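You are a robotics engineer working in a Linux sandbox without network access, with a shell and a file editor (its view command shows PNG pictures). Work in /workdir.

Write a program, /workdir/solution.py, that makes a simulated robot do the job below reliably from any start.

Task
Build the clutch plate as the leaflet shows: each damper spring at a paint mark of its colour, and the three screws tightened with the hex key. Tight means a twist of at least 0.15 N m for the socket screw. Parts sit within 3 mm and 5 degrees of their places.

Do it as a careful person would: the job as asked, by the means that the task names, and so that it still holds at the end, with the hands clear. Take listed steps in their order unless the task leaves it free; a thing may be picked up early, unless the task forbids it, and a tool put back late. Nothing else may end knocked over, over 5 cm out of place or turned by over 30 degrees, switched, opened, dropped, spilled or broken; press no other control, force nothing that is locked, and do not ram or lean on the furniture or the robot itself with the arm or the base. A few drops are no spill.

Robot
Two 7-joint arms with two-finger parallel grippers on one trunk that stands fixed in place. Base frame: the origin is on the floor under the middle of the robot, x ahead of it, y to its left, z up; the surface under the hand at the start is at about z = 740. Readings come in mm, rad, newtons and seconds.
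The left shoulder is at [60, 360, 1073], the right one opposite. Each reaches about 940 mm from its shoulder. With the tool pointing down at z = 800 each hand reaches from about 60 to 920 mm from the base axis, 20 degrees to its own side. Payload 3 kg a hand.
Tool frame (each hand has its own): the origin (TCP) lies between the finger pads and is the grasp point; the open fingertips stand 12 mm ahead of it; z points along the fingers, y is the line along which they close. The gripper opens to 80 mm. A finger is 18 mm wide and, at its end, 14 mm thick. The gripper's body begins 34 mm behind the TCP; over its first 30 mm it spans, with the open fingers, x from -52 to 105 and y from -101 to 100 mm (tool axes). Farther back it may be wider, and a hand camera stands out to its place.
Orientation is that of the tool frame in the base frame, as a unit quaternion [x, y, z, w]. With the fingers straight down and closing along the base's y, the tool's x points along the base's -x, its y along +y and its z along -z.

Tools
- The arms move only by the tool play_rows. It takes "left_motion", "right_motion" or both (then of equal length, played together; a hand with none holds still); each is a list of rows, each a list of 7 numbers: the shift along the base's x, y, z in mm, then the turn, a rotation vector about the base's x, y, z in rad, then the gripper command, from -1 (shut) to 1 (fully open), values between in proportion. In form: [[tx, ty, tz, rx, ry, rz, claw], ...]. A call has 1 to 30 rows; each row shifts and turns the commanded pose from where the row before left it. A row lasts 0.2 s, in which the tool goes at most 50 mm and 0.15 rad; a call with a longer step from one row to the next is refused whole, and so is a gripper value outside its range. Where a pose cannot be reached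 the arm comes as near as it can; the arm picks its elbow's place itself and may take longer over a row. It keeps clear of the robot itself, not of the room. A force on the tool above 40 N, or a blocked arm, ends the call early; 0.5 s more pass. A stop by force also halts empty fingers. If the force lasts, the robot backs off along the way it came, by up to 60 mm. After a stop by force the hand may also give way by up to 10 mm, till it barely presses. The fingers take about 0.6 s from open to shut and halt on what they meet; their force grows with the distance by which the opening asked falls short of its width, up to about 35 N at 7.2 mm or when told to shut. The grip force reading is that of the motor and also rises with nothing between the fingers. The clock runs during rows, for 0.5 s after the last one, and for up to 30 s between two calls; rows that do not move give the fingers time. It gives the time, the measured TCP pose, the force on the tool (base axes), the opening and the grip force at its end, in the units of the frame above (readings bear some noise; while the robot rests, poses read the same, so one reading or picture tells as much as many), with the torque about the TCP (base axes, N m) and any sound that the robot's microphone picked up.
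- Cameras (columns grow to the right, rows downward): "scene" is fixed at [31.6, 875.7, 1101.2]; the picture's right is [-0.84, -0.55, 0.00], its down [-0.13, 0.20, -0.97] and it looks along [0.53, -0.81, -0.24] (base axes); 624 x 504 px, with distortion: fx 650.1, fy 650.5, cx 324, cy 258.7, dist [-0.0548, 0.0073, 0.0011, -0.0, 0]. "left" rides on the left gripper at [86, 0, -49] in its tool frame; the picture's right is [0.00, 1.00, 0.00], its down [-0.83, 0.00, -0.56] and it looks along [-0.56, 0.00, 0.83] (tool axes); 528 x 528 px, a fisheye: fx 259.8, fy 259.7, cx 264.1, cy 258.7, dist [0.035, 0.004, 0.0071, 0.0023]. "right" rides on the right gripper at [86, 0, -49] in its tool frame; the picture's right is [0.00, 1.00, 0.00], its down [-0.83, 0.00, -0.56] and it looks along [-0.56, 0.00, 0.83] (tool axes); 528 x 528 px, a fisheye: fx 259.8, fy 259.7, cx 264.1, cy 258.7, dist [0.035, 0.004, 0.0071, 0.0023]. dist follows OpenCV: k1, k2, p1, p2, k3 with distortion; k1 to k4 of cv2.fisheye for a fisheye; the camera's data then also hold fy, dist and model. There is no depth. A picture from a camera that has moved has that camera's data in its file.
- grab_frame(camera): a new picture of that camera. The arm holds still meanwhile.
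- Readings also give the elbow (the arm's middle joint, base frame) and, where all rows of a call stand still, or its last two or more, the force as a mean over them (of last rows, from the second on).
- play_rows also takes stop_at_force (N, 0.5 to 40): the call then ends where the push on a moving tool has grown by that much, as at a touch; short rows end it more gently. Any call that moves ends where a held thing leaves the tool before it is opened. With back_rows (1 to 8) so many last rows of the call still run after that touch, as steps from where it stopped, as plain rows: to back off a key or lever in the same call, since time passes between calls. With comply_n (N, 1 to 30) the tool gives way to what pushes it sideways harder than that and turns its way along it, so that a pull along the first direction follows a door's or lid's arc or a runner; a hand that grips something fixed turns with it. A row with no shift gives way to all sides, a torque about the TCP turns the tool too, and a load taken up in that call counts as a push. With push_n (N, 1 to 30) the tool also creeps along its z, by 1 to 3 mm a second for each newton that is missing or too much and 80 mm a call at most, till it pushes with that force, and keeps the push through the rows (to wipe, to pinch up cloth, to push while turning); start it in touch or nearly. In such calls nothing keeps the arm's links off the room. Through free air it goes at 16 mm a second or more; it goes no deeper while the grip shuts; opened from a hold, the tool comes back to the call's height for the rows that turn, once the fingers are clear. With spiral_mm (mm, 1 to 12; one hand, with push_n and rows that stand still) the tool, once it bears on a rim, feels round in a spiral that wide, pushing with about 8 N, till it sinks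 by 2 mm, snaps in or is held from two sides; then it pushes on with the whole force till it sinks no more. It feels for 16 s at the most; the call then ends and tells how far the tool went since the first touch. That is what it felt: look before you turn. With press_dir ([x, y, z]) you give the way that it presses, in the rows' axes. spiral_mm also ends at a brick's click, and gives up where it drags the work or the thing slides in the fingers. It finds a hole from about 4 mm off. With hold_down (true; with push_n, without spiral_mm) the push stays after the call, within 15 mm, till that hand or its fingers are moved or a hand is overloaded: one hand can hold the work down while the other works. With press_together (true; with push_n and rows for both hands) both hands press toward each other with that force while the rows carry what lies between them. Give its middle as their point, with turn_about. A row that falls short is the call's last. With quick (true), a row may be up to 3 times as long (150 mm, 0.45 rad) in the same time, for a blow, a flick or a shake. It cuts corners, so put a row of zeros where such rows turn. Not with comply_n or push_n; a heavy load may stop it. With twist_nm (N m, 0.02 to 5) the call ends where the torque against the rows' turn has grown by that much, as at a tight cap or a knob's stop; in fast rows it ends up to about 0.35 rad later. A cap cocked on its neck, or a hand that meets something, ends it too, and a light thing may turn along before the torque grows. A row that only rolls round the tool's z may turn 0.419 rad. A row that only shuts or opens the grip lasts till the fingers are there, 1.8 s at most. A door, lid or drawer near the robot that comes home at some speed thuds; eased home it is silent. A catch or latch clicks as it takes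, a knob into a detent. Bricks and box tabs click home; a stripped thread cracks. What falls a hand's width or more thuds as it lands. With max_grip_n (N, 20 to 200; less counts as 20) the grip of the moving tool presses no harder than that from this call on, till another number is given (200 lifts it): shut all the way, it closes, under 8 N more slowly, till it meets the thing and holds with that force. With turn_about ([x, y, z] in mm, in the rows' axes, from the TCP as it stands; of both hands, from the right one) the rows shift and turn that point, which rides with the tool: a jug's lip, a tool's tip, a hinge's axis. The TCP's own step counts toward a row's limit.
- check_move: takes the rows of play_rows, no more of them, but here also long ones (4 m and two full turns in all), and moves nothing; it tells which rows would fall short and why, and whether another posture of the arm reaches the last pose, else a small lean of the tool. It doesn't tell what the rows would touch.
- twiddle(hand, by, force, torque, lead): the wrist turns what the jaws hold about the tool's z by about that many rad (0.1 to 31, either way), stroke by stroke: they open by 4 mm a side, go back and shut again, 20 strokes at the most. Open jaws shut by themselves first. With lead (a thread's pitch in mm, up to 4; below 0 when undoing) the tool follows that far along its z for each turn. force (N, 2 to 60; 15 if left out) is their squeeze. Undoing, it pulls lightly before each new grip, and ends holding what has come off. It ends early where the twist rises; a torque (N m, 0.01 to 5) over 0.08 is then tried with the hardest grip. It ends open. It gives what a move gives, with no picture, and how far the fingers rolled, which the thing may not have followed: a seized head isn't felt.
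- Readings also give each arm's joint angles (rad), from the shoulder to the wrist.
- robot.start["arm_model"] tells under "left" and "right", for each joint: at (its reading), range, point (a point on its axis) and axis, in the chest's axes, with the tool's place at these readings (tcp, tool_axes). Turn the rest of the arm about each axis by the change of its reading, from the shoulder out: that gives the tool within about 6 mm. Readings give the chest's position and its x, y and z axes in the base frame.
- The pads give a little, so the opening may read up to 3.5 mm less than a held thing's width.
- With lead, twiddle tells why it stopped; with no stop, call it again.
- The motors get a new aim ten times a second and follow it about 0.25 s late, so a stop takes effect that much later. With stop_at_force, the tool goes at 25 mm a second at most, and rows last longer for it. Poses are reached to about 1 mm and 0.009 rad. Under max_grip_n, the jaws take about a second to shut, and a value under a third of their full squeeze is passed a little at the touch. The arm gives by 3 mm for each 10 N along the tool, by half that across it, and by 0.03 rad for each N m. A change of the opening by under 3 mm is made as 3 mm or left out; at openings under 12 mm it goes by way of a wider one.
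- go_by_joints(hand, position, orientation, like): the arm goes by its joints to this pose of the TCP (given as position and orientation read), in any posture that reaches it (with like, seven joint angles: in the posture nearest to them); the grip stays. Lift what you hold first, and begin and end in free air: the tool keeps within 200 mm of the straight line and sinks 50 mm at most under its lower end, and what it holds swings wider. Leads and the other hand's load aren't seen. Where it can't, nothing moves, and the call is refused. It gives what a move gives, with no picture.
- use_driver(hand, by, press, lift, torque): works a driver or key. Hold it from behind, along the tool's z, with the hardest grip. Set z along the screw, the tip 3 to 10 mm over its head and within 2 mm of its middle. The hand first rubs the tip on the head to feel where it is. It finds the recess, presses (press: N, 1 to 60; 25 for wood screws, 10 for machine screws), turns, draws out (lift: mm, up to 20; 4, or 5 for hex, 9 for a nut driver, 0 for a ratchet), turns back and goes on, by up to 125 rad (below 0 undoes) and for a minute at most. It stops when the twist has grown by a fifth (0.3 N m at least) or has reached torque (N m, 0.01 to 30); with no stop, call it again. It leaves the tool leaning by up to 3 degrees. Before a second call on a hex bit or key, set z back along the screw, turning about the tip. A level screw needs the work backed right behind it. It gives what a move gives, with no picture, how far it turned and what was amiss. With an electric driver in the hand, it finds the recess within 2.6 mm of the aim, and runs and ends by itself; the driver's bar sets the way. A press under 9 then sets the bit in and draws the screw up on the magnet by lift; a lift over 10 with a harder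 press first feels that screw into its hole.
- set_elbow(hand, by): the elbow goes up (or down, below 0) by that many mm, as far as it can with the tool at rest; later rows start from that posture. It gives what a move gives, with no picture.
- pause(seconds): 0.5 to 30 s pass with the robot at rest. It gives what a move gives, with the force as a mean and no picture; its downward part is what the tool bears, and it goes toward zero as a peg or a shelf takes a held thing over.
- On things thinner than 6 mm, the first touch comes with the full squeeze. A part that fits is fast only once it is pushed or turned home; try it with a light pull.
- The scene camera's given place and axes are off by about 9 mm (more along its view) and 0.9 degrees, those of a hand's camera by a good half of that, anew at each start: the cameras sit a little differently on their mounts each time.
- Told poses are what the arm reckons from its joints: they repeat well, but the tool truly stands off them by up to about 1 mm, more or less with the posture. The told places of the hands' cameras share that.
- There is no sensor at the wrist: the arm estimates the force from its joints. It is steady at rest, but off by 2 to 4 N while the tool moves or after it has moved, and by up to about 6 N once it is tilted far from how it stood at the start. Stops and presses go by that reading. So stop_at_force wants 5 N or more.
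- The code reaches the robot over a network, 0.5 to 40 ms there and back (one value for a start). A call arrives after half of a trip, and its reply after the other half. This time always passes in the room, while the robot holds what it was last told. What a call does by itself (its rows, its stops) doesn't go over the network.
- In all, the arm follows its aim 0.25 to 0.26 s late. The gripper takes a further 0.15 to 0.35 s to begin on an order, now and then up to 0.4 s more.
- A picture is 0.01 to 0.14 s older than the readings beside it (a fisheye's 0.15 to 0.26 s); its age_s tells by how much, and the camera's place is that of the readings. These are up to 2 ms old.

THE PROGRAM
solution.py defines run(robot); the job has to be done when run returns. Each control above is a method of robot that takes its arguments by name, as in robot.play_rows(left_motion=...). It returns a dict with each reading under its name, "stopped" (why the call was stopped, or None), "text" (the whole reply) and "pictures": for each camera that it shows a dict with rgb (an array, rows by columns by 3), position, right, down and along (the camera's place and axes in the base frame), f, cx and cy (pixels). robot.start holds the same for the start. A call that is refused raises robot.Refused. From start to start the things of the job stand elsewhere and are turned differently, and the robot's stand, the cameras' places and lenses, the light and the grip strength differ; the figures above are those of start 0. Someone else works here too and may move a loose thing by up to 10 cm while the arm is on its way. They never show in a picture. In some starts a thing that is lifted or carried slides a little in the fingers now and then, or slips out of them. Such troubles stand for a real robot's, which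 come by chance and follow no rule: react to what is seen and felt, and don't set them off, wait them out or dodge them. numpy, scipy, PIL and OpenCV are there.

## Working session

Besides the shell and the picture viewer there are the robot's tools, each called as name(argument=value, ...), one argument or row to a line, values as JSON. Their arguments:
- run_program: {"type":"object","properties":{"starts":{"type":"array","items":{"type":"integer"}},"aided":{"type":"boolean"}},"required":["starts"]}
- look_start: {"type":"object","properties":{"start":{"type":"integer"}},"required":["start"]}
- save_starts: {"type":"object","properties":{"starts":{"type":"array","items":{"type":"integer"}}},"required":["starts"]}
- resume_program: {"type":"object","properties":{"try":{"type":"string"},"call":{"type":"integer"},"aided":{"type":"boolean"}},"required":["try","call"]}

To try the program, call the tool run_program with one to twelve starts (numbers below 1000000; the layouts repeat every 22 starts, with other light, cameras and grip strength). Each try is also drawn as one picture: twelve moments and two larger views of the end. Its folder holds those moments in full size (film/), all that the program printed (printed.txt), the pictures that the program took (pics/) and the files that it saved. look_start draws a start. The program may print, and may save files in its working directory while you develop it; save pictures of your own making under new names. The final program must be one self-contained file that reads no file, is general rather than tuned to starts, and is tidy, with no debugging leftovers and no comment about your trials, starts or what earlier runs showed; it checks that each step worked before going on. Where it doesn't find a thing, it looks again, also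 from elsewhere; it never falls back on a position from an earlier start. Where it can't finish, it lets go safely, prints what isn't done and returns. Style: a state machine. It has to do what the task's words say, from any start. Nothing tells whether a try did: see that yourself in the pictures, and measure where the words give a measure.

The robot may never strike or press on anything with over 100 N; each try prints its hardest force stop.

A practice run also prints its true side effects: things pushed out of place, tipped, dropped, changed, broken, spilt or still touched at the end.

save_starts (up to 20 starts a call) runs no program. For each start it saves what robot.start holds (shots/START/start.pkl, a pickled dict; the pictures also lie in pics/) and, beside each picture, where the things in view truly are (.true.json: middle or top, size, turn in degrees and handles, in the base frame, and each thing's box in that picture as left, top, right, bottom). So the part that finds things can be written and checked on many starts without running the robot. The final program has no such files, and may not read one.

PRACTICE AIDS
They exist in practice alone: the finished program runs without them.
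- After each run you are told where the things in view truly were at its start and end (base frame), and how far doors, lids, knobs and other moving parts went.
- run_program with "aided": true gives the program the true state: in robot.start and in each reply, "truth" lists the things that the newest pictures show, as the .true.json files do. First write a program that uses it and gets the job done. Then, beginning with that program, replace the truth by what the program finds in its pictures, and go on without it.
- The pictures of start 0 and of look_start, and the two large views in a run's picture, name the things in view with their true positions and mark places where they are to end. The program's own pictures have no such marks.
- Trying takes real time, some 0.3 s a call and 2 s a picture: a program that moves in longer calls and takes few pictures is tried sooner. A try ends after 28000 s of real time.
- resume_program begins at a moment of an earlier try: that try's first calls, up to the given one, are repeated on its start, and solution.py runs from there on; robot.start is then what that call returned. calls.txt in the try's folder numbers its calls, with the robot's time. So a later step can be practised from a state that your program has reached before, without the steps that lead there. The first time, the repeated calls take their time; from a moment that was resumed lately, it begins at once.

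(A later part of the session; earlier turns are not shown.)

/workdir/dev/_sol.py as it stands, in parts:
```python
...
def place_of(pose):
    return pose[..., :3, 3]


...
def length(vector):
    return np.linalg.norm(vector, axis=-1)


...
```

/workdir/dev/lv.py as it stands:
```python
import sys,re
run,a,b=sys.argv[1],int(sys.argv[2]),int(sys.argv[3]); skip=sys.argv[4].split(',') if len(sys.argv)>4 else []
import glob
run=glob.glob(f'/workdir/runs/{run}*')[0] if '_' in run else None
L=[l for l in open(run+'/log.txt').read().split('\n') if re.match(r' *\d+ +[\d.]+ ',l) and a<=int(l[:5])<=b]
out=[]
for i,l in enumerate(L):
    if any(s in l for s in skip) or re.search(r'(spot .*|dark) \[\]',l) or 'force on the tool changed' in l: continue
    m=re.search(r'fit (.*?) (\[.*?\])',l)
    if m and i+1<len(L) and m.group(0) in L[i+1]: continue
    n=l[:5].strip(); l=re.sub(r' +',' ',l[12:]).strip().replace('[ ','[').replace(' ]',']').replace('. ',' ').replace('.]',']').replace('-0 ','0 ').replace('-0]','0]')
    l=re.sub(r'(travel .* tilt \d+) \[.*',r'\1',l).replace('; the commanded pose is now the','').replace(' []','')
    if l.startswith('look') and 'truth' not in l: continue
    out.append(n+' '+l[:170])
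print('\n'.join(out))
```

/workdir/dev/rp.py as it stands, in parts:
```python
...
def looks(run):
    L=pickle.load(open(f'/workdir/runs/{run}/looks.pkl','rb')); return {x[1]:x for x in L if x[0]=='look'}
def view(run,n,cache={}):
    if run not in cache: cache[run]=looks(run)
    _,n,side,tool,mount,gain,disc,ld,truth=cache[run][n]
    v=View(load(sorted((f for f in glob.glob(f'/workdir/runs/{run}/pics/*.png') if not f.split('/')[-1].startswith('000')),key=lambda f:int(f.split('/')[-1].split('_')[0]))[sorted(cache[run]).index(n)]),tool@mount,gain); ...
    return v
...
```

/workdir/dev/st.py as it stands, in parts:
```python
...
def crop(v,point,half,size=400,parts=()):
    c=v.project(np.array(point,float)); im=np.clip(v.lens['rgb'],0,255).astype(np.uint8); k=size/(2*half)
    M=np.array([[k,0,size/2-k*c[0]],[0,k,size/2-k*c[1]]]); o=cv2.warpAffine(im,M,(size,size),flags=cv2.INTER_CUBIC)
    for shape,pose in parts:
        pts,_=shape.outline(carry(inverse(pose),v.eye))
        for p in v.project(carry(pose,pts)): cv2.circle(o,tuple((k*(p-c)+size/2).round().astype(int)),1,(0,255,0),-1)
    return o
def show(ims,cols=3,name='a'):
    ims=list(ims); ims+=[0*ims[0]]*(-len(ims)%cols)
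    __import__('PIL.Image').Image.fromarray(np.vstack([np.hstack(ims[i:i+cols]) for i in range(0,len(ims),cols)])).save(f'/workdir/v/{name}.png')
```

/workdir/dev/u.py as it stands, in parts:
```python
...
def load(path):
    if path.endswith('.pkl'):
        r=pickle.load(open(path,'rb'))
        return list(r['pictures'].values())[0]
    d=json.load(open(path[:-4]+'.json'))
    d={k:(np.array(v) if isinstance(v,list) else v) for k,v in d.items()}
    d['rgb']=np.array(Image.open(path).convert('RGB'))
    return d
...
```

```bash
cd /workdir; cat src/b_vision.py src/c_shapes.py
```

```text
# ---------------------------------------------------------------- pictures

class View:
    """A hand camera's fisheye picture with the pose of the camera."""

    def __init__(self, picture, pose, gain=1.0):
        self.lens = picture
        self.rgb = picture['rgb'].astype(np.float32) * np.float32(gain)
        self.pose = pose

    @property
    def eye(self):
        return place_of(self.pose)

    def project(self, points):
        lens, k = self.lens, self.lens['dist']
        x, y, z = np.moveaxis((points - self.eye) @ self.pose[:3, :3], -1, 0)
        across = np.hypot(x, y) + 1e-9
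        angle = np.arctan2(across, z)
        scale = angle * np.polyval([*k[::-1], 1], angle ** 2) / across
        return np.stack([lens['cx'] + lens['f'] * scale * x, lens['cy'] + lens['fy'] * scale * y], -1)

    def colours(self, pixels):
        return cv2.remap(self.rgb, pixels.astype(np.float32), None, cv2.INTER_LINEAR)

    def colours_at(self, points):
        return self.colours(self.project(points[None]))[0]

    def flat(self, centre, half, step):
        """The picture as it falls on a level square: grid points and their colours."""
        ticks = np.arange(-int(half / step), int(half / step) + 1) * step
        grid = np.array(centre) + ticks[:, None, None] * X + ticks[None, :, None] * Y
        return grid, self.colours(self.project(grid))


def told_pose(picture):
    axes = np.c_[picture['right'], picture['down'], picture['along']]
    return frame(picture['position'], Rotation.from_matrix(axes).as_rotvec())


def hue(colours, tint):
    """How much of the tint a colour has, whatever its brightness."""
    return np.log(colours + 8) @ np.float32(tint)


def rate(strips, blur=1.6):
    return ndimage.gaussian_filter1d(strips, blur, axis=1, order=1, mode='nearest')


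def find_edges(view, points, normals, sharpness, reach):
    """Near each outline point, the pixel with the sharpest edge across the outline."""
    pixels = view.project(points)
    ways = unit(view.project(points + 0.1 * normals) - pixels)
    steps = np.arange(-reach - 2, reach + 2.1, 0.5)
    along = np.array([-1, 0, 1])[:, None, None] * (ways @ [[0, 1], [-1, 0]])
    strips = np.mean([view.colours((pixels + side)[:, None] + steps[:, None] * ways[:, None]) for side in along], 0)
    slope = sharpness(strips)
    peak = (slope / (1 + (steps / (1.5 * reach)) ** 2))[:, 2:-2].argmax(1) + 2
    before, top, after = (slope[np.arange(len(peak)), peak + i] for i in (-1, 0, 1))
    fraction = np.clip(0.5 * (after - before) / np.maximum(2 * top - before - after, 1e-9), -1, 1)
    inside = (np.minimum(pixels, np.array(view.rgb.shape[1::-1]) - pixels) > reach + 3).all(1)
    weights = np.clip(top / 0.015, 0, 1) * inside * (top >= np.maximum(before, after))
    return pixels + (steps[peak] + 0.5 * fraction)[:, None] * ways, ways, weights


def robust_fit(misfit, count, scale):
    """Least squares that gives little weight to outliers."""
    return least_squares(misfit, np.zeros(count), loss='cauchy', f_scale=scale, max_nfev=8).x


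def moved(pose, change):
    """The pose shifted (mm) and turned (hundredths of a radian) about its own axes."""
    return pose @ frame(change[:3], change[3:6] / 100)


def fit(views, shape, pose, play, reaches=(6, 3, 2)):
    """Fit a shape's outline to the pictures. Returns the pose and the share of the outline that lies on edges.

    play: how far each of the six freedoms may go, or a row of six for each way in which the shape can move."""
    play = np.array(play, float)
    spread = play.T if play.ndim > 1 else np.diag(play)[:, play > 0]
    start, change = pose, np.zeros(spread.shape[1])
    for reach in reaches:
        pose = moved(start, spread @ change)
        found = []
        for view in views:
            points, normals = shape.outline(carry(inverse(pose), view.eye))
            edges = find_edges(view, carry(pose, points), normals @ pose[:3, :3].T, shape.sharpness, reach)
            found.append((view, points, *edges))

        def gaps(extra):
            trial = moved(start, spread @ (change + extra))
            return np.concatenate([dot(view.project(carry(trial, points)) - edges, ways)
                                   for view, points, edges, ways, _ in found])

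        weights = np.concatenate([item[-1] for item in found])
        change = change + robust_fit(lambda extra: np.r_[weights * gaps(extra), 0.3 * (change + extra)],
                                     len(change), reach / 5)
    return moved(start, spread @ change), np.mean((weights > 0.3) & (np.abs(gaps(0 * change)) < 1.2))


def spot(view, shape, centre, half, step=2.0):
    """Search a level square round centre for a shape. Returns (score, pose) pairs, best first."""
    cells = int(length(shape.rims[:, :2]).max() / step) + 2
    grid, colours = view.flat(centre, half + cells * step, step)
    tone = hue(colours, shape.tint)
    slopes = np.dstack([ndimage.gaussian_filter(tone, 1.2, order=order) for order in ((1, 0), (0, 1))])
    slopes /= length(slopes)[..., None] + shape.contrast
    yaws = np.arange(0, 2 * np.pi / shape.folds, 2.2 / cells) if shape.folds else [0]
    scores = []
    for yaw in yaws:
        rims = turned(shape.rims, yaw)
        template = np.zeros((2 * cells + 1, 2 * cells + 1, 2), np.float32)
        np.add.at(template, tuple((rims[:, :2].T / step).round().astype(int) + cells), -rims[:, 3:5] / len(rims))
        scores.append(cv2.matchTemplate(slopes, template, cv2.TM_CCORR))
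    best, scores = np.max(scores, 0), np.array(scores)
    peaks = np.argwhere((best == ndimage.maximum_filter(best, int(1.3 * cells))) & (best > shape.least))
    found = [(best[i, j], frame(grid[i + cells, j + cells], yaws[scores[:, i, j].argmax()] * Z)) for i, j in peaks]
    return sorted(found, key=lambda item: -item[0])


def dark_spots(view, centre, half):
    """Search a level square round centre for dark things of a screw's size, like spot."""
    grid, colours = view.flat(centre, half + 24, 1.5)
    tone = hue(colours, BRIGHT)
    ground = ndimage.percentile_filter(tone, 25, footprint=cv2.circle(np.zeros((25, 25)), (12, 12), 11, 1))
    scores = ndimage.gaussian_filter(np.clip((ground - tone) / 0.25, 0, 1), 3)[16:-16, 16:-16]
    peaks = np.argwhere((scores == ndimage.maximum_filter(scores, 13)) & (scores > 0.55))
    found = [(scores[i, j], frame(grid[i + 16, j + 16]) @ UPRIGHT) for i, j in peaks]
    return sorted(found, key=lambda item: -item[0])


def edge_maps(view, centre, axes, cells, step):
    """How clearly a dark thing's edge shows round centre, for each of 16 ways that the edge may face."""
    ticks = np.arange(-cells, cells + 1) * step
    colours = view.colours(view.project(centre + np.dstack(np.meshgrid(ticks, ticks, indexing='ij')) @ axes.T))
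    tone = colours @ BRIGHT / (ndimage.gaussian_filter(colours.mean(2), 6) + 10)
    tone -= ndimage.gaussian_filter(tone, 2.2 / step)
    slopes = np.array([ndimage.gaussian_filter(tone, 0.8, order=order) / step for order in ((1, 0), (0, 1))])
    across = np.tensordot(heading(round_the_clock(16))[:, :2], slopes, 1)
    return either_way(across / (np.hypot(across, 1.5 * np.roll(across, 4, 0)) + 0.06)) - 0.15


def either_way(slope):
    """An edge counts most if the thing is the darker side."""
    return np.maximum(slope, -0.6 * slope)


def sweep(views, shape, centre, levels, step=0.6):
    """The best pose of a small dark part near centre, of all in which it rests on one of the levels."""
    ticks, margin = np.arange(-9, 9.1, 0.8), int(18 / step)
    feet = np.stack(np.meshgrid(ticks, ticks, levels - centre[2]), -1).reshape(-1, 3)
    cells, sights = margin + int(13 / step), []
    for view in views:
        eye = view.eye - centre
        axes = attitude(bearing(eye), np.arcsin(unit(eye)[2]))[:3, 1:3]
        windows = sliding_window_view(edge_maps(view, centre, axes, cells, step), (2 * margin + 1,) * 2, (1, 2))
        sights.append((eye, axes, windows))
    found = []
    for index, rise in enumerate(np.arcsin(np.linspace(-1, 1, 260))):
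        turn = attitude(2.4 * index, rise)
        places, scores = feet - carry(turn, shape.hull)[:, 2].min() * Z, 0
        for eye, axes, windows in sights:
            points, normals = (item @ turn[:3, :3].T @ axes for item in shape.outline(eye @ turn[:3, :3]))
            facing = (bearing(normals.T) * 8 / np.pi).round().astype(int) % 16
            sums = windows[(facing, *(points.T / step).round().astype(int) + cells - margin)].sum(0)
            shifts = places @ axes / step / (1 - places @ eye / dot(eye, eye))[:, None]
            scores = scores + sums[tuple(np.clip(shifts.T.round().astype(int) + margin, 0, 2 * margin))]
        found.append((scores.max(), frame(centre + places[scores.argmax()]) @ turn))
    return max(found, key=lambda item: item[0])[1]


def calibrate(views, tools, mount, disc):
    """Find the camera's true place on the hand, and the disc, from views of the paint marks."""
    marks = MARK_RADIUS * heading(SIXTHS)
    sightings = []
    for view in views:
        rough = spot(view, WINDOWS, place_of(disc), 40)
        start = frame(place_of(rough[0][1]), rotation_of(disc)) if rough else disc
        pose, share = fit([view], MARKS, start, [10, 10, 10, 4, 4, 6], (8, 5, 3, 2))
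        if share < 0.45:
            raise Trouble('the paint marks are not in sight')
        sightings.append(view.project(carry(pose, marks)))

    def guess(change):
        return moved(mount, change[:6]), moved(disc, np.r_[change[6:8], 0, 0, 0, change[8]])

    def misfit(change):
        camera, plate = guess(change)
        for view, tool in zip(views, tools):
            view.pose = tool @ camera
        return np.ravel([view.project(carry(plate, marks)) - seen for view, seen in zip(views, sightings)])

    change = least_squares(lambda change: np.r_[misfit(change), 0.02 * change], np.zeros(9)).x
    if misfit(change).std() > 0.9:
        raise Trouble('the views of the disc do not agree')
    return guess(change)


# ---------------------------------------------------------------- the parts' outlines

RED, YELLOW, BLUE, STEEL = (1, -1.3, 0.3), (-0.3, 1.3, -1), (-1, 0, 1), (-1, 0, 1)
ORANGE, BRIGHT = (1.6, -2, 0.4), np.float32([1, 0, -0.6])
UPRIGHT = attitude(0, np.pi / 2)
KEY_LENGTH = 108
SIXTHS = round_the_clock(6) + np.pi / 6
THIRDS = round_the_clock(3) + np.pi / 3
MARK_RADIUS, WINDOW_RADIUS, POST_RADIUS = 85.5, 52.0, 70.0


def turned(outline, angle):
    return carry(frame(turn=angle * Z), np.reshape(outline, (-1, 3))).reshape(-1, 6)


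def circle(radius, centre=(0, 0, 0)):
    """Outline points with their outward normals; a negative radius makes a hole."""
    ways = heading(round_the_clock(int(16 + 1.5 * abs(radius))))
    return np.c_[centre + radius * ways, ways]


def oblong(long, wide):
    rows = [(t * long, side * wide / 2, 0, 0, side, 0) for side in (-1, 1) for t in np.linspace(-0.4, 0.4, 8)]
    rows += [(side * long / 2, t * wide, 0, side, 0, 0) for side in (-1, 1) for t in np.linspace(-0.33, 0.33, 6)]
    return np.array(rows)


def window(angle, radius, wide, long):
    """Outline of an oblong hole that lies across the given heading."""
    rows = turned(oblong(long, wide), np.pi / 2) * [1, 1, 1, -1, -1, -1]
    return turned(rows + [radius, 0, 0, 0, 0, 0], angle)


def paint_mark(angle):
    normals = heading(np.r_[round_the_clock(12) + np.pi / 12, np.repeat([0, np.pi], 5)])
    along = np.r_[np.sign(normals[:12, 1]), np.tile(np.linspace(-0.8, 0.8, 5), 2)]
    return turned(np.c_[MARK_RADIUS * X + 10.3 * along[:, None] * Y + 3.5 * normals, normals], angle)


def hub_rims():
    rim = circle(74)
    notches = [window(angle, 68, 10, 16.5)[np.r_[8:28]] for angle in THIRDS]
    return [rim[np.cos(3 * bearing(rim.T)) > -0.88], *notches, *[window(a, WINDOW_RADIUS, 20.6, 36.6) for a in SIXTHS]]


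def cover_rims():
    holes = [circle(-4.3, POST_RADIUS * heading(angle)) for angle in THIRDS]
    return [circle(80), *holes, *[window(a, WINDOW_RADIUS, 16, 37) for a in SIXTHS]]


class Plate:
    """A flat part with a boss (radius, height) in its middle; the origin lies in its top face."""

    contrast, least, sure = 0.02, 0.4, 0.6
    play = (2, 2, 2, 2, 2, 4)
    leans = [frame(turn=lean * way) for lean in (0.1, 0.22, 0.34) for way in heading(round_the_clock(8))]

    def __init__(self, rims, thickness, tint, folds, boss=(0, 0)):
        self.rims, self.thickness, self.tint, self.folds, self.boss = np.vstack(rims), thickness, tint, folds, boss
        self.blocks = [self.rims[:, :3], circle(boss[0], boss[1] * Z)[:, :3]]
        self.hull = self.rims[:, :3] - thickness * Z

    def sharpness(self, strips):
        change = rate(strips) / (strips.mean((1, 2), keepdims=True) + 10)
        return length(change) if self.tint is None else -change @ unit(np.array(self.tint, float))

    def steadied(self, pose):
        """The pose made level if it nearly is."""
        return frame(place_of(pose), bearing(pose[:3, 0]) * Z) if pose[2, 2] > 0.995 else pose

    def outline(self, eye):
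        """The points of the outline that the eye sees, with their outward normals."""
        points, normals = self.rims[:, :3].copy(), self.rims[:, 3:]
        points[dot(normals, eye - points) > 0, 2] -= self.thickness
        sight = unit(eye - points)
        normals = unit(normals * sight[:, 2:] - Z * dot(normals, sight)[:, None])
        seen = np.ones(len(points), bool)
        for level in np.linspace(0.2, 1, 5) * self.boss[1]:
            crossing = points + sight * ((level - points[:, 2]) / sight[:, 2])[:, None]
            seen &= length(crossing[:, :2]) > self.boss[0] + 1.5
        return points[seen], normals[seen]


class Ring(Plate):
    """A ring's inner wall lies in the shade, so its hole shows by the upper edge."""

    def outline(self, eye):
        points, normals = super().outline(eye)
        points[length(points[:, :2]) < 25, 2] = 0
        return points, normals


class Rod:
    """A dark part made of cylinders (from, to, radius) along its x axis."""

    AROUND = np.roll(heading(round_the_clock(28)), 1, axis=1)

    def __init__(self, *sections):
        self.sections = sections
        self.blocks = [np.vstack([x * X + r * self.AROUND for x in ends]) for *ends, r in sections]
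        self.hull = np.vstack(self.blocks)

    def sharpness(self, strips):
        tone = strips @ BRIGHT / (strips.mean((1, 2))[:, None] + 10)
        return 1.5 * either_way(rate(tone) - rate(tone, 5))

    def steadied(self, pose):
        """The pose without roll, and at a rise at which the part rests if it is near one."""
        rise = np.arcsin(np.clip(pose[2, 0], -1, 1))
        nearest = min(self.rises, key=lambda other: abs(other - rise))
        return frame(place_of(pose)) @ attitude(bearing(pose[:3, 0]), nearest if abs(nearest - rise) < self.slack else rise)

    def rim(self, x, radius, eye, outward):
        """A circle round the axis: its points, and their normals across the line of sight, on the outward side."""
        points = x * X + radius * self.AROUND
        normals = unit(np.cross(np.cross(X, self.AROUND), eye - points))
        return np.c_[points, normals * np.sign(dot(normals, outward))[:, None]]

    def outline(self, eye):
        rows = []
        for start, end, radius in self.sections:
            for x, outward in ((start, -1), (end, 1)):
                on_edge = (self.AROUND @ eye > radius) != (outward * (eye[0] - x) > 0)
                rows.append(self.rim(x, radius, eye, self.AROUND + outward * X)[on_edge])
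            swing = np.arccos(min(1, radius / length(eye[1:])))
            for way in np.roll(heading(bearing(eye[1:]) + np.array([-swing, swing])), 1, axis=1):
                rows.append(np.r_[radius * way, way] + np.outer(np.arange(start + 1.5, end - 1, 1.5), np.eye(6)[0]))
        points, normals = np.hsplit(np.vstack(rows), 2)
        probes = points + 0.8 * normals
        sight = eye - probes
        seen = np.ones(len(points), bool)
        for start, end, radius in self.sections:
            span = np.sort((np.array([[start], [end]]) - probes[:, 0]) / (sight[:, 0] + 1e-9), axis=0)
            nearest = np.clip(-dot(probes[:, 1:], sight[:, 1:]) / dot(sight[:, 1:], sight[:, 1:]), *span)
            seen &= length(probes[:, 1:] + nearest[:, None] * sight[:, 1:]) > radius
        return points[seen], normals[seen]


class Screw(Rod):
    """A socket screw, or its head alone; the x axis points from the tip to the head."""

    sure, play = 0.5, (2, 2, 2, 0, 15, 15)
    rises, slack = (np.pi / 2, -np.pi / 2, 0.02, 0.27), 0.1

    def outline(self, eye):
        """The outline with the socket and the neck, where they show."""
        rows, way = [np.hstack(super().outline(eye))], unit(eye)
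        if way[0] > 0.4:
            rows.append(self.rim(10, 3.2, eye, self.AROUND)[::2])
        if way[0] < 0.7:
            rows.append(self.rim(2, 6.5, eye, X)[self.AROUND @ unit(way - way[0] * X) > (0.75 if way[0] > 0 else 0.3)])
        return np.hsplit(np.vstack(rows), 2)


class Painted(Rod):
    """A cylinder of a strong colour."""

    contrast, least, sure, folds = 0.06, 0.56, 0.7, 2
    play = (3, 3, 3, 0, 10, 10)
    rises, slack = (0,), 0.06
    leans = [attitude(0, rise) for rise in (0.35, -0.35)]

    def __init__(self, long, wide, tint):
        super().__init__((-long / 2, long / 2, wide / 2))
        self.rims, self.tint = oblong(long, wide), tint

    def sharpness(self, strips):
        return -0.3 * rate(np.clip((hue(strips, self.tint) - 0.25) / 0.35, 0, 1))


class Key(Painted):
    """The hex key by its handle; the shaft hangs from the handle's middle."""

    def __init__(self):
        super().__init__(80, 16, ORANGE)
        self.hull = np.vstack([self.hull, carry(UPRIGHT, KEY_SHAFT.hull[::7])])


class Shaft(Rod):
    """The key's shaft, of which the hand's camera sees the lower end; the tip counts threefold."""

    sure, play = 0.7, (0, 0, 0, 0, 3, 3)
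    leans = [frame(turn=0.06 * ring * np.roll(way, 1)) for ring in range(1, 6) for way in heading(round_the_clock(6 * ring))]

    def outline(self, eye):
        points, normals = super().outline(eye)
        counts = (points[:, 0] < 36 - KEY_LENGTH) + 2 * (points[:, 0] < 1.5 - KEY_LENGTH)
        return points.repeat(counts, 0), normals.repeat(counts, 0)


KEY_SHAFT, KEY_HANDLE = Shaft((0.7 - KEY_LENGTH, -8, 2.85)), Painted(76, 16, ORANGE)
SCREW_HEAD = Screw((2, 9.8, 6.4))
STEEL_ON_STEEL = {'hub': Plate(hub_rims(), 0, None, 3, (21.5, 26)), 'cover': Plate(cover_rims(), 0, None, 3, (26, 20))}
MARKS = Plate([paint_mark(a) for a in SIXTHS], 0, (1, 0, -1), 6, (15, 46))
WINDOWS = Plate([window(a, WINDOW_RADIUS, 16, 36.6) for a in SIXTHS], 0, (1, 0, -1), 6, (15, 46))
```

```bash
cd /workdir; cat dev/rp.py; cat > dev/t80.py <<'E'
from st import *
import os
for run in sorted(glob.glob('/workdir/runs/026*')):
    name=run.split('/')[-1]; K=looks(name); d=pickle.load(open(run+'/states.pkl','rb'))
    for l in open(run+'/log.txt'):
        if 'TESTSLIP' in l or ('left the tool' in l and 'play_rows' in l and 0):
            n=int(l[:5]); s=d[max(k for k in d if k!='start' and k<=n)]
            side=s['side']; ld=s['arms'][side][5]; kind=ld[0][0]; C=place_of(s['room'][0])
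            P=np.array([float(x) for x in l.split('[')[1].split(']')[0].split()])
            prev=[x for k,x in K.items() if k<=n][-1]; after=[x for k,x in K.items() if k>n][:2]
            T0=[t for t in prev[8] if t['name'].split()[-1]==kind.split()[-1]]
            new=[]
            for x in after:
                new+=[((np.round(t['centre']-C*[1,1,0])).tolist(),t['tilt']) for t in x[8] if t['name'].split()[-1]==kind.split()[-1] and all(length(np.array(t['centre'])-u['centre'])>3 for u in T0)]
            ks=sorted(k for k in d if k!='start' and k>n); nxt=[k for k in ks if len(d[k]['todo'])<len(s['todo'])]
            tr=sum(d[k]['state']=='recover' for k in ks if not nxt or k<nxt[0])
            print(name[9:],n,kind,'at',(P-C*[1,1,0]).round(),'->',new[:1],'done@',nxt[:1],'recov',tr)
E
OMP_NUM_THREADS=1 python3 dev/t80.py
```

```text
from lib import *
from u import load
def looks(run):
    L=pickle.load(open(f'/workdir/runs/{run}/looks.pkl','rb')); return {x[1]:x for x in L if x[0]=='look'}
def view(run,n,cache={}):
    if run not in cache: cache[run]=looks(run)
    _,n,side,tool,mount,gain,disc,ld,truth=cache[run][n]
    v=View(load(sorted((f for f in glob.glob(f'/workdir/runs/{run}/pics/*.png') if not f.split('/')[-1].startswith('000')),key=lambda f:int(f.split('/')[-1].split('_')[0]))[sorted(cache[run]).index(n)]),tool@mount,gain); v.tool,v.disc,v.load,v.truth,v.side=tool,disc,ld,truth,side
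    return v
def small(im,w): return cv2.resize(im,(w,w*im.shape[0]//im.shape[1]),interpolation=cv2.INTER_AREA)
def film(run,i=-1): return np.array(__import__('PIL.Image').Image.open(sorted(glob.glob(f'/workdir/runs/{run}/film/*'))[i]).convert('RGB'))
198 43 friction washer at [ -38. -128.  808.] -> [([-33.0, -117.0, 782.0], 0)] done@ [90] recov 1
198 143 hub at [ 56. 186. 817.] -> [([57.0, 171.0, 786.0], 15)] done@ [] recov 7
198 185 hub at [ 23.  80. 856.] -> [([21.0, 68.0, 820.0], 19)] done@ [] recov 6
199 44 friction washer at [ -7. -47. 856.] -> [([-7.0, -48.0, 781.0], 3)] done@ [92] recov 1
199 111 hub at [ 77. 204. 827.] -> [([78.0, 184.0, 789.0], 17)] done@ [163] recov 1
199 211 red spring at [ 35.  66. 830.] -> [([35.0, 59.0, 802.0], 0)] done@ [253] recov 1
199 297 yellow spring at [-13.  45. 861.] -> [([-55.0, 165.0, 762.0], 67)] done@ [345] recov 1
199 383 yellow spring at [-130.  377.  806.] -> [([-42.0, 605.0, 749.0], 21)] done@ [472] recov 2
199 414 yellow spring at [-82. 167. 812.] -> [([-68.0, 154.0, 762.0], 47)] done@ [472] recov 1
199 532 friction washer at [ 14. -74. 849.] -> [([10.0, -72.0, 791.0], 18)] done@ [580] recov 1
199 599 preload ring at [  6. -47. 851.] -> [([4.0, -13.0, 810.0], 49)] done@ [805] recov 6
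199 840 cover at [ 34. -75. 860.] -> [([70.0, -163.0, 778.0], 14)] done@ [] recov 7
200 43 friction washer at [ -25. -108.  819.] -> [([-16.0, -81.0, 782.0], 4)] done@ [133] recov 2
200 152 hub at [ 53. 319. 812.] -> [([55.0, 280.0, 768.0], 0)] done@ [200] recov 1
200 402 friction washer at [  2. -36. 851.] -> [([1.0, -4.0, 809.0], 41)] done@ [] recov 8
201 45 friction washer at [ -61. -169.  806.] -> [([-48.0, -148.0, 770.0], 36)] done@ [114] recov 2
201 159 hub at [108. 338. 838.] -> [([106.0, 296.0, 768.0], 0)] done@ [] recov 7
201 194 hub at [ 22.  31. 861.] -> [([38.0, 48.0, 819.0], 18)] done@ [] recov 6
204 44 friction washer at [ -62. -172.  806.] -> [([-58.0, -163.0, 761.0], 15)] done@ [90] recov 1
204 109 hub at [ 48. 142. 834.] -> [([56.0, 162.0, 788.0], 16)] done@ [271] recov 4
204 178 hub at [ 54. 152. 827.] -> [([53.0, 148.0, 791.0], 19)] done@ [271] recov 2
204 314 red spring at [ 16. 156. 820.] -> [([66.0, 207.0, 762.0], 159)] done@ [359] recov 1
204 373 red spring at [ 21.  -5. 863.] -> [([3.0, -52.0, 790.0], 70)] done@ [640] recov 6
204 655 yellow spring at [-63. 140. 819.] -> [([-84.0, 165.0, 762.0], 83)] done@ [698] recov 1
204 712 yellow spring at [-52. 129. 819.] -> [([-37.0, 76.0, 788.0], 44)] done@ [759] recov 1
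204 809 friction washer at [ -56. -310.  848.] -> [([-42.0, -283.0, 761.0], 14)] done@ [860] recov 1
204 876 preload ring at [ -62. -245.  812.] -> [([-46.0, -217.0, 760.0], 14)] done@ [934] recov 1
204 949 cover at [  86. -320.  838.] -> [([85.0, -313.0, 759.0], 0)] done@ [] recov 8
204 979 cover at [ 13. -25. 855.] -> [([6.0, 2.0, 816.0], 18)] done@ [] recov 7
206 45 friction washer at [ -2. -15. 850.] -> [([1.0, 5.0, 781.0], 4)] done@ [94] recov 1
206 113 hub at [ 34.  80. 861.] -> [([30.0, 62.0, 819.0], 18)] done@ [] recov 8
207 43 friction washer at [ -1. -13. 850.] -> [([-0.0, -0.0, 779.0], 0)] done@ [73] recov 1
207 92 hub at [ 84. 276. 825.] -> [([85.0, 253.0, 768.0], 0)] done@ [267] recov 3
207 125 hub at [ 50.  99. 859.] -> [([50.0, 99.0, 802.0], 11)] done@ [267] recov 2
207 305 red spring at [ 43.  46. 831.] -> [([45.0, 25.0, 791.0], 51)] done@ [392] recov 3
207 856 yellow spring at [-79. 242. 818.] -> [([-85.0, 238.0, 762.0], 85)] done@ [901] recov 1
207 919 friction washer at [ 12. -96. 828.] -> [([10.0, -70.0, 792.0], 19)] done@ [1049] recov 3
207 952 friction washer at [  5. -24. 851.] -> [([1.0, -5.0, 810.0], 37)] done@ [1049] recov 2
207 1064 preload ring at [  1. -48. 850.] -> [([-2.0, -54.0, 789.0], 4)] done@ [1347] recov 6
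207 1365 cover at [  87. -354.  842.] -> [([91.0, -317.0, 759.0], 0)] done@ [] recov 6
209 44 friction washer at [ -52. -155.  806.] -> [([-50.0, -151.0, 775.0], 19)] done@ [119] recov 2
209 73 friction washer at [ -51. -155.  814.] -> [([-40.0, -120.0, 782.0], 0)] done@ [119] recov 1
209 138 hub at [ 62. 121. 844.] -> [([77.0, 149.0, 789.0], 17)] done@ [] recov 8
211 44 friction washer at [ -41. -141.  847.] -> [([-44.0, -151.0, 770.0], 35)] done@ [103] recov 1
211 121 hub at [ 60. 262. 805.] -> [([62.0, 210.0, 768.0], 0)] done@ [170] recov 1
211 184 red spring at [ 75. 140. 830.] -> [([131.0, 131.0, 762.0], 135)] done@ [230] recov 1
211 275 red spring at [ 57.  74. 824.] -> [([196.0, 98.0, 750.0], 45)] done@ [625] recov 6
211 759 friction washer at [ -2. -48. 855.] -> [([-2.0, -45.0, 802.0], 28)] done@ [808] recov 1
211 825 preload ring at [ -73. -265.  801.] -> [([-60.0, -250.0, 761.0], 16)] done@ [984] recov 3
211 854 preload ring at [  1. -55. 861.] -> [([0.0, -58.0, 791.0], 6)] done@ [984] recov 2
211 1000 cover at [  60. -205.  860.] -> [([61.0, -207.0, 774.0], 11)] done@ [1046] recov 1
211 1151 screw at [ -55. -191.  835.] -> [([-18.0, -156.0, 762.0], 0)] done@ [1252] recov 1
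212 44 friction washer at [ -2. -12. 850.] -> [([0.0, 1.0, 779.0], 0)] done@ [73] recov 1
212 92 hub at [ 54. 166. 823.] -> [([54.0, 160.0, 789.0], 17)] done@ [] recov 8
212 137 hub at [  9.  30. 861.] -> [([13.0, 53.0, 824.0], 23)] done@ [] recov 7
214 44 friction washer at [ -1.  -8. 850.] -> [([-0.0, -4.0, 781.0], 3)] done@ [92] recov 1
214 114 hub at [ 95. 195. 860.] -> [([86.0, 160.0, 786.0], 15)] done@ [164] recov 1
214 269 yellow spring at [ 26.  16. 863.] -> [([49.0, -24.0, 791.0], 45)] done@ [360] recov 3
214 445 friction washer at [ -14. -236.  814.] -> [([-6.0, -202.0, 755.0], 4)] done@ [495] recov 1
214 511 preload ring at [ -3. -90. 840.] -> [([-0.0, -74.0, 789.0], 15)] done@ [641] recov 2
214 656 cover at [  42. -109.  852.] -> [([39.0, -93.0, 795.0], 11)] done@ [702] recov 1
214 767 screw at [  15. -202.  783.] -> [([21.0, -203.0, 758.0], 74)] done@ [840] recov 1
214 888 screw at [ 89. 278. 816.] -> [([148.0, 233.0, 758.0], 89)] done@ [] recov 3
214 995 screw at [106. 274. 788.] -> [([113.0, 309.0, 758.0], 74)] done@ [] recov 1
218 44 friction washer at [-13. -63. 844.] -> [([-11.0, -57.0, 779.0], 0)] done@ [116] recov 2
218 134 hub at [ 60. 246. 808.] -> [([60.0, 215.0, 768.0], 0)] done@ [179] recov 1
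218 194 red spring at [ 27. 243. 814.] -> [([30.0, 187.0, 762.0], 170)] done@ [267] recov 2
218 222 red spring at [-15.  88. 825.] -> [([26.0, 83.0, 789.0], 100)] done@ [267] recov 1
218 313 red spring at [-53. 236. 809.] -> [([-49.0, 228.0, 762.0], 0)] done@ [355] recov 1
218 409 yellow spring at [ 32.  36. 864.] -> [([176.0, -131.0, 750.0], 123)] done@ [514] recov 3
218 468 yellow spring at [ 10. 211. 807.] -> [([12.0, 188.0, 762.0], 151)] done@ [514] recov 1
218 954 preload ring at [  1. -41. 850.] -> [([-2.0, -53.0, 789.0], 4)] done@ [1202] recov 6
218 1217 cover at [  56. -183.  811.] -> [([55.0, -173.0, 778.0], 14)] done@ [1264] recov 1
218 1375 screw at [ -68. -218.  848.] -> [([-25.0, -226.0, 762.0], 180)] done@ [1449] recov 1
218 1474 screw at [ -22. -222.  809.] -> [([-0.0, -233.0, 758.0], 74)] done@ [] recov 1
```

```bash
cd /workdir; cat dev/lib.py | head -20; python3 dev/lv.py 026_start198 185 280 "travel" | cut -c1-200 | head -70; cat > dev/t81.py <<'E'
from st import *
ims=[]
for run,n,kind in (('198',185,'hub'),('212',137,'hub'),('209',138,'hub'),('200',402,'washer'),('199',599,'ring'),('207',1064,'ring'),('204',373,'spring'),('207',305,'spring'),('199',840,'cover'),('211',275,'spring'),('218',409,'spring'),('204',979,'cover')):
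    r='026_start'+run; K=looks(r); ks=[k for k in K if k>n][:2]; v=view(r,ks[1] if 0 else ks[0]); 
    c=place_of(v.disc)
    if run in('211',): c=c+(196,98,-30)
    if run in('218',): c=c+(176,-131,-30)
    if run in('209',): c=c+(77,149,0)
    if (run,kind)==('199','cover'): c=c+(70,-163,0)
    ims.append(crop(v,c,110,380))
show(ims,4)
E
OMP_NUM_THREADS=1 python3 dev/t81.py
```

```text
import sys,pickle,glob,json,time
src=''.join(open(f).read() for f in sorted(glob.glob('/workdir/src/[a-z]_*.py')))
if open('/workdir/dev/_sol.py').read()!=src: open('/workdir/dev/_sol.py','w').write(src)
from _sol import *
import _sol as S
from u import save,tile,label,gam,up
np.set_printoptions(precision=2,suppress=True,linewidth=200)
def rec(path):
    r=pickle.load(open(f'/workdir/runs/{path}.pkl','rb')); h=list(r['pictures'])[0]; s=r['state']
    return r['pictures'][h],(frame(s[h+'_position'],Rotation.from_quat(s[h+'_orientation']).as_rotvec()) if h!='scene' else None),r
def overlay(view,sets,centre=None,half=100,f=3,g=0.7):
    if centre is None: x0=y0=0; im=view.rgb
    else:
        u,v=np.round(view.project(np.array(centre,float))).astype(int); x0,y0=u-half,v-half
        im=np.pad(view.rgb,((300,300),(300,300),(0,0)))[y0+300:y0+300+2*half,x0+300:x0+300+2*half]
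    im=gam(up(np.clip(im,0,255).astype(np.uint8),f),g)
    for pts,col in zip(sets,[(0,255,0),(255,0,255),(0,255,255),(255,255,255)]*9):
        for q in (view.project(pts)-[x0,y0]+0.5)*f-0.5:
            x,y=np.round(q).astype(int)
            if 0<=x<im.shape[1]-1 and 0<=y<im.shape[0]-1: im[y:y+2,x:x+2]=col
185 ! TESTSLIP the held thing left the tool [569.2 150.7 856]
188 TROUBLE the left arm was stopped on its way
188 STATE recover hub 14
190 STATE find hub 14
193 spot red spring [(0.67, [473.0, 293.0]), (0.66, [483.0, 255.0])]
193 spot yellow spring [(0.71, [427.0, 255.0]), (0.61, [427.0, 315.0])]
197 spot red spring [(0.71, [472.0, 308.0]), (0.71, [558.0, 444.0]), (0.68, [482.0, 268.0])]
197 spot yellow spring [(0.76, [420.0, 404.0]), (0.74, [420.0, 334.0]), (0.72, [420.0, 268.0])]
200 spot red spring [(0.71, [560.0, 442.0]), (0.7, [468.0, 302.0]), (0.6, [478.0, 262.0])]
200 spot yellow spring [(0.57, [420.0, 266.0])]
203 spot red spring [(0.71, [568.0, 442.0]), (0.66, [474.0, 300.0])]
203 spot yellow spring [(0.74, [422.0, 400.0]), (0.64, [422.0, 328.0])]
206 spot red spring [(0.64, [480.0, 252.0])]
206 spot yellow spring [(0.69, [424.0, 252.0])]
209 spot red spring [(0.72, [482.0, 268.0]), (0.68, [472.0, 310.0])]
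209 spot yellow spring [(0.74, [420.0, 268.0]), (0.7, [420.0, 336.0]), (0.67, [420.0, 404.0])]
213 spot hub [(0.6, [608.0, -264.0])]
213 spot friction washer [(0.73, [474.0, -274.0])]
213 spot preload ring [(0.93, [474.0, -196.0])]
213 spot cover [(0.81, [610.0, -266.0])]
216 spot hub [(0.63, [610.0, -266.0])]
216 spot cover [(0.84, [612.0, -266.0])]
222 fit hub [216, 219, 222] q=0.16 [609.7 -265.5 765.8] d [-0.3 -0.1 0] deg [0 0 0]
222 fit hub [222] q=0.07 [609.9 -265.4 766.2] d [0.3 0 0.4] deg [0 0 0]
222 MISSED the hub is not where it was seen
226 spot hub [(0.61, [610.0, -266.0])]
232 fit hub [226, 229, 232] q=0.11 [611 -266.5 762.7] d [-0.2 0.3 0] deg [0 0 0]
232 fit hub [232] q=0.11 [610.5 -266.4 761.7] d [-0.5 0.1 -1] deg [0 0 0]
232 MISSED the hub is not where it was seen
232 TROUBLE no hub is within reach
232 STATE recover hub 14
234 STATE find hub 14
237 spot red spring [(0.69, [473.0, 293.0]), (0.67, [483.0, 255.0])]
237 spot yellow spring [(0.71, [427.0, 255.0]), (0.61, [427.0, 315.0])]
241 spot hub [(0.63, [610.0, -266.0])]
241 spot cover [(0.84, [610.0, -266.0])]
247 fit hub [241, 244, 247] q=0.16 [609.7 -265.5 765.4] d [-0.3 -0.1 0] deg [0 0 0]
247 fit hub [247] q=0.07 [609.9 -265.5 765.7] d [0.2 0 0.3] deg [0 0 0]
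247 MISSED the hub is not where it was seen
251 spot hub [(0.61, [610.0, -266.0])]
257 fit hub [251, 254, 257] q=0.11 [610.4 -266 761.7] d [-0.4 0.4 0] deg [0 0 0]
257 fit hub [257] q=0.14 [609.6 -265.6 761.6] d [-0.8 0.4 -0.1] deg [0 0 0]
257 MISSED the hub is not where it was seen
260 spot red spring [(0.71, [472.0, 308.0]), (0.7, [558.0, 444.0]), (0.69, [482.0, 268.0])]
260 spot yellow spring [(0.76, [420.0, 404.0]), (0.74, [420.0, 334.0]), (0.72, [420.0, 268.0])]
263 spot red spring [(0.71, [560.0, 442.0]), (0.71, [468.0, 302.0]), (0.62, [480.0, 262.0])]
266 spot red spring [(0.7, [568.0, 442.0]), (0.63, [476.0, 300.0])]
266 spot yellow spring [(0.73, [422.0, 400.0]), (0.64, [422.0, 328.0])]
269 spot red spring [(0.65, [480.0, 252.0])]
269 spot yellow spring [(0.68, [424.0, 252.0])]
272 spot red spring [(0.73, [482.0, 270.0]), (0.69, [472.0, 310.0])]
272 spot yellow spring [(0.73, [420.0, 268.0]), (0.72, [420.0, 336.0]), (0.66, [420.0, 406.0])]
276 spot hub [(0.6, [608.0, -264.0])]
276 spot friction washer [(0.73, [474.0, -274.0])]
276 spot preload ring [(0.93, [474.0, -196.0])]
276 spot cover [(0.8, [610.0, -266.0])]
276 TROUBLE no hub is within reach
276 STATE recover hub 14
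278 STATE find hub 14
```

View /workdir/v/a.png

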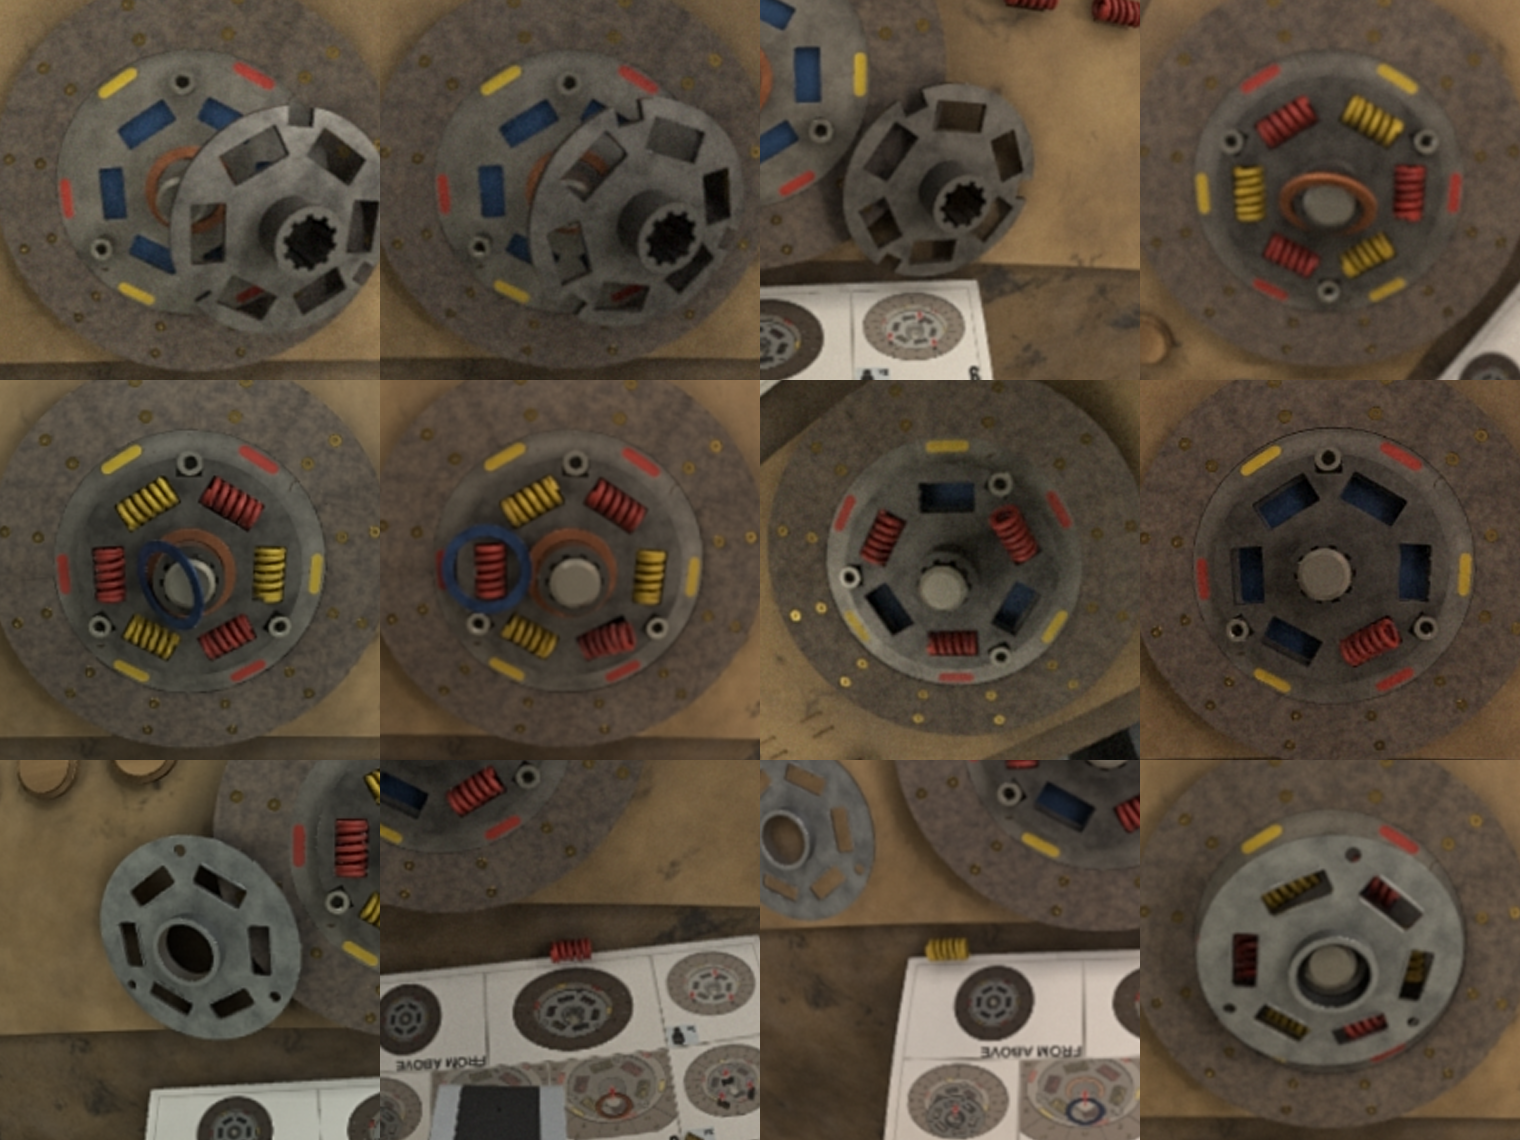

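```bash
cd /workdir; echo 204; python3 dev/lv.py 026_start204 373 470 "travel,spot" | cut -c1-200 | head -40; echo 207; python3 dev/lv.py 026_start207 305 460 "travel,spot" | cut -c1-200 | head -60; echo 209;  python3 dev/lv.py 026_start209 138 180 "travel,spring" | cut -c1-200 | head -20; echo 199;  python3 dev/lv.py 026_start199 840 900 "travel,spring" | cut -c1-200 | head -30
```

```text
204
373 ! TESTSLIP the held thing left the tool [718.2 -84.4 862.9]
376 TROUBLE the left arm was stopped on its way
376 STATE recover red spring 11
378 STATE find red spring 11
393 fit red spring [384, 388, 393] q=0.63 [698.9 -132.3 790.2] d [0 0 0] deg [0 0 0]
393 fit red spring [393] q=0.60 [699 -132.1 789.7] d [0.1 0.2 -0.5] deg [0 0 0]
393 STATE check red spring 11
393 grip left 0 -> 0.0
397 feel [702.3 -128.7 801.5] off [0.6 -1.3 15.7] F [-0.1, -0.9, 2.1] w 0.0
398 pat 9.7
402 fit red spring [402] q=0.61 [698.6 -132.3 789] d [1.8 -0.4 4.7] deg [0 0 -0.5]
402 TROUBLE the red spring does not sit rightly
402 STATE recover red spring 11
404 STATE find red spring 11
415 fit red spring [407, 410, 415] q=0.65 [697.6 -131.8 789.7] d [0 0 0] deg [0 0 0]
415 fit red spring [415] q=0.76 [698.7 -132.4 787.9] d [1.2 -0.6 -1.9] deg [0 0 0]
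415 STATE check red spring 11
415 grip left 0 -> 0.0
419 feel [702.3 -128.7 801.5] off [0.3 -0.7 15.8] F [0.7, -0.9, 3.3] w 0.0
420 pat 9.8
424 fit red spring [424] q=0.63 [698.3 -132.1 788.6] d [1.5 -0.2 4.3] deg [0 0 -0.1]
424 TROUBLE the red spring does not sit rightly
424 STATE recover red spring 11
426 STATE find red spring 11
437 fit red spring [429, 432, 437] q=0.61 [697.9 -131.9 789.3] d [0 0 0] deg [0 0 0]
437 fit red spring [437] q=0.71 [699 -132.2 788] d [1.1 -0.3 -1.3] deg [0 0 0]
437 MISSED the red spring cannot be grasped there
448 fit red spring [442, 445, 448] q=0.61 [697.3 -131.3 789.9] d [0 0 0] deg [0 0 0]
448 fit red spring [448] q=0.57 [697.3 -131.4 789.7] d [0 -0.1 -0.2] deg [0 0 0]
448 MISSED the red spring cannot be grasped there
207
305 ! TESTSLIP the held thing left the tool [539.6 -34.5 831.3]
308 TROUBLE the left arm was stopped on its way
308 STATE recover red spring 13
310 STATE find red spring 13
322 fit red spring [316, 319, 322] q=0.73 [541.9 -55.1 790.5] d [0 0 0] deg [0 0 0]
322 fit red spring [322] q=0.91 [541.8 -55.1 790.7] d [-0.1 0 0.3] deg [0 0 0]
322 STATE check red spring 13
322 grip left 0 -> 0.0
325 feel [542 -54.1 800] off [-0.1 0 17.8] F [-0.5, 0.0, 1.8] w 0.0
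326 pat 11.8
329 fit red spring [329] q=0.66 [541.7 -54.6 790.2] d [-0.3 -0.5 5.9] deg [0 0 -1.8]
329 TROUBLE the red spring does not sit rightly
329 STATE recover red spring 13
331 STATE find red spring 13
340 fit red spring [334, 337, 340] q=0.62 [541.7 -54.8 790.4] d [0 0 0] deg [0 0 0]
340 fit red spring [340] q=0.91 [540.8 -53.3 792.7] d [-0.9 1.5 2.3] deg [0 0 0]
340 STATE check red spring 13
340 grip left 0 -> 0.0
343 feel [542 -54.1 800] off [-0.1 0 17.8] F [-0.3, 0.8, 1.6] w 0.0
344 pat 11.8
347 fit red spring [347] q=0.60 [541 -54 791.8] d [-1 0.1 7.5] deg [0 0 -1.3]
347 TROUBLE the red spring does not sit rightly
347 STATE recover red spring 13
349 STATE find red spring 13
358 fit red spring [352, 355, 358] q=0.60 [541.7 -54.8 790.2] d [0 -0.1 0] deg [0 0 0]
358 fit red spring [358] q=0.80 [540.8 -53.1 792.9] d [-1 1.7 2.7] deg [0 0 0]
358 MISSED the red spring cannot be grasped there
367 fit red spring [361, 364, 367] q=0.39 [575.6 135.3 764] d [-0.4 -0.2 0] deg [0 0 0]
367 fit red spring [367] q=0.79 [576.7 135.1 761.4] d [1.1 -0.2 -2.7] deg [0 0 0]
367 aim red spring [575.6 135.3 764] axis [122.8 7.2] cost 0.9 hold 0 0.0 slant 7 truth [([576.0, 136.0, 762.0], 92)]
367 STATE pick red spring 13
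368 grip left 48 -> 47.5
371 fit red spring [361, 364, 367, 371] q=0.46 [576.3 135.4 762] d [-0.2 -0.3 0] deg [0 0 0]
371 fit red spring [371] q=0.51 [578.2 136.7 760.3] d [1.9 1.2 -1.7] deg [0 0 0]
371 aim red spring [576.3 135.4 762] axis [120.2 0] cost 0.4 hold 0 0.0 slant 0 truth [([576.0, 136.0, 762.0], 92)]
371 grip left 48 -> 47.5
373 feel [576.3 135.4 777] off [0.2 1 0.1] F [-1.2, -0.6, 2.4] w 47.5
374 grip left 0 -> 35.0
377 look left [576 135.6 806.9] w 35.0 truth-load [-1.4 0.2 0.2] y-60.0 t92
377 STATE place red spring 13
381 look left [496.6 -131.6 823.4] w 35.0 truth-load [0.4 1.1 -0.3] y-180.0 t92
381 fit MARKS [381] q=0.44 [496.7 -80.1 778.3] d [-0.3 0.1 0] deg [0 0 0]
383 feel [496.7 -131.6 804.4] off [0.2 -0.4 0.5] F [-1.0, -1.5, 0.7] w 35.0
384 grip left 41.0 -> 41.0
385 STATE check red spring 13
386 grip left 0 -> 0.0
388 feel [497 -132.2 800] off [0.6 -0.7 6.2] F [-1.2, 0.0, 2.2] w 0.0
389 pat 0.3
392 fit red spring [392] q=0.82 [496.5 -131.6 787.9] d [-0.5 0.5 3.6] deg [0 0 -0.9]
392 STATE next_step red spring 12
392 STATE find red spring 12
401 fit red spring [395, 398, 401] q=0.64 [541.7 -54.8 790.4] d [0 0 0] deg [0 0 0]
401 fit red spring [401] q=0.77 [540.9 -53.5 792.3] d [-0.7 1.3 1.9] deg [0 0 0]
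401 STATE check red spring 12
401 grip left 0 -> 0.0
404 feel [542 -54.1 800] off [-0.2 -0.1 17.7] F [-1.2, 1.4, 1.5] w 0.0
405 pat 11.7
408 fit red spring [408] q=0.71 [541.2 -54.2 792.2] d [-0.8 -0.1 7.9] deg [0 0 -2.1]
408 TROUBLE the red spring does not sit rightly
408 STATE recover red spring 12
209
138 ! TESTSLIP the held thing left the tool [659.9 141.5 843.5]
141 TROUBLE the left arm was stopped on its way
141 STATE recover hub 14
143 STATE find hub 14
165 spot hub [(0.57, [686.0, -322.0])]
165 spot friction washer [(0.72, [526.0, -324.0])]
165 spot preload ring [(0.93, [524.0, -246.0])]
165 spot cover [(0.8, [688.0, -324.0])]
168 spot hub [(0.61, [688.0, -324.0])]
168 spot cover [(0.82, [688.0, -324.0])]
177 fit hub [168, 172, 177] q=0.18 [686.7 -322.9 765.7] d [-0.5 -0.3 0] deg [0 0 0]
177 fit hub [177] q=0.09 [687.1 -323.1 766.1] d [0.4 -0.3 0.4] deg [0 0 0]
177 MISSED the hub is not where it was seen
178 MISSED the left camera cannot be brought there
178 TROUBLE no hub is within reach
178 STATE recover hub 14
180 STATE find hub 14
199
840 ! TESTSLIP the held thing left the tool [481.2 -154.7 860.2]
843 TROUBLE test slip
843 STATE recover cover 5
845 STATE find cover 5
848 spot cover [(0.58, [447.0, -79.0])]
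851 spot cover [(0.48, [448.0, -80.0])]
859 fit cover [851, 854, 859] q=0.25 [446.8 -79.8 793.4] d [0 0 0] deg [0 0 0]
859 fit cover [859] q=0.26 [446.8 -79.7 793.2] d [0 0 -0.3] deg [0 0 0]
859 STATE check cover 5
860 grip right 58 -> 57.8
864 feel [447 -80.2 800.8] off [1.2 0.1 1.7] F [2.7, -3.0, 4.3] w 58.3
865 pat -3.9
865 TROUBLE there is no cover on its seat
865 STATE recover cover 5
867 STATE find cover 5
879 spot cover [(0.58, [447.0, -80.0])]
886 TROUBLE no cover is within reach
886 STATE recover cover 5
888 STATE find cover 5
```

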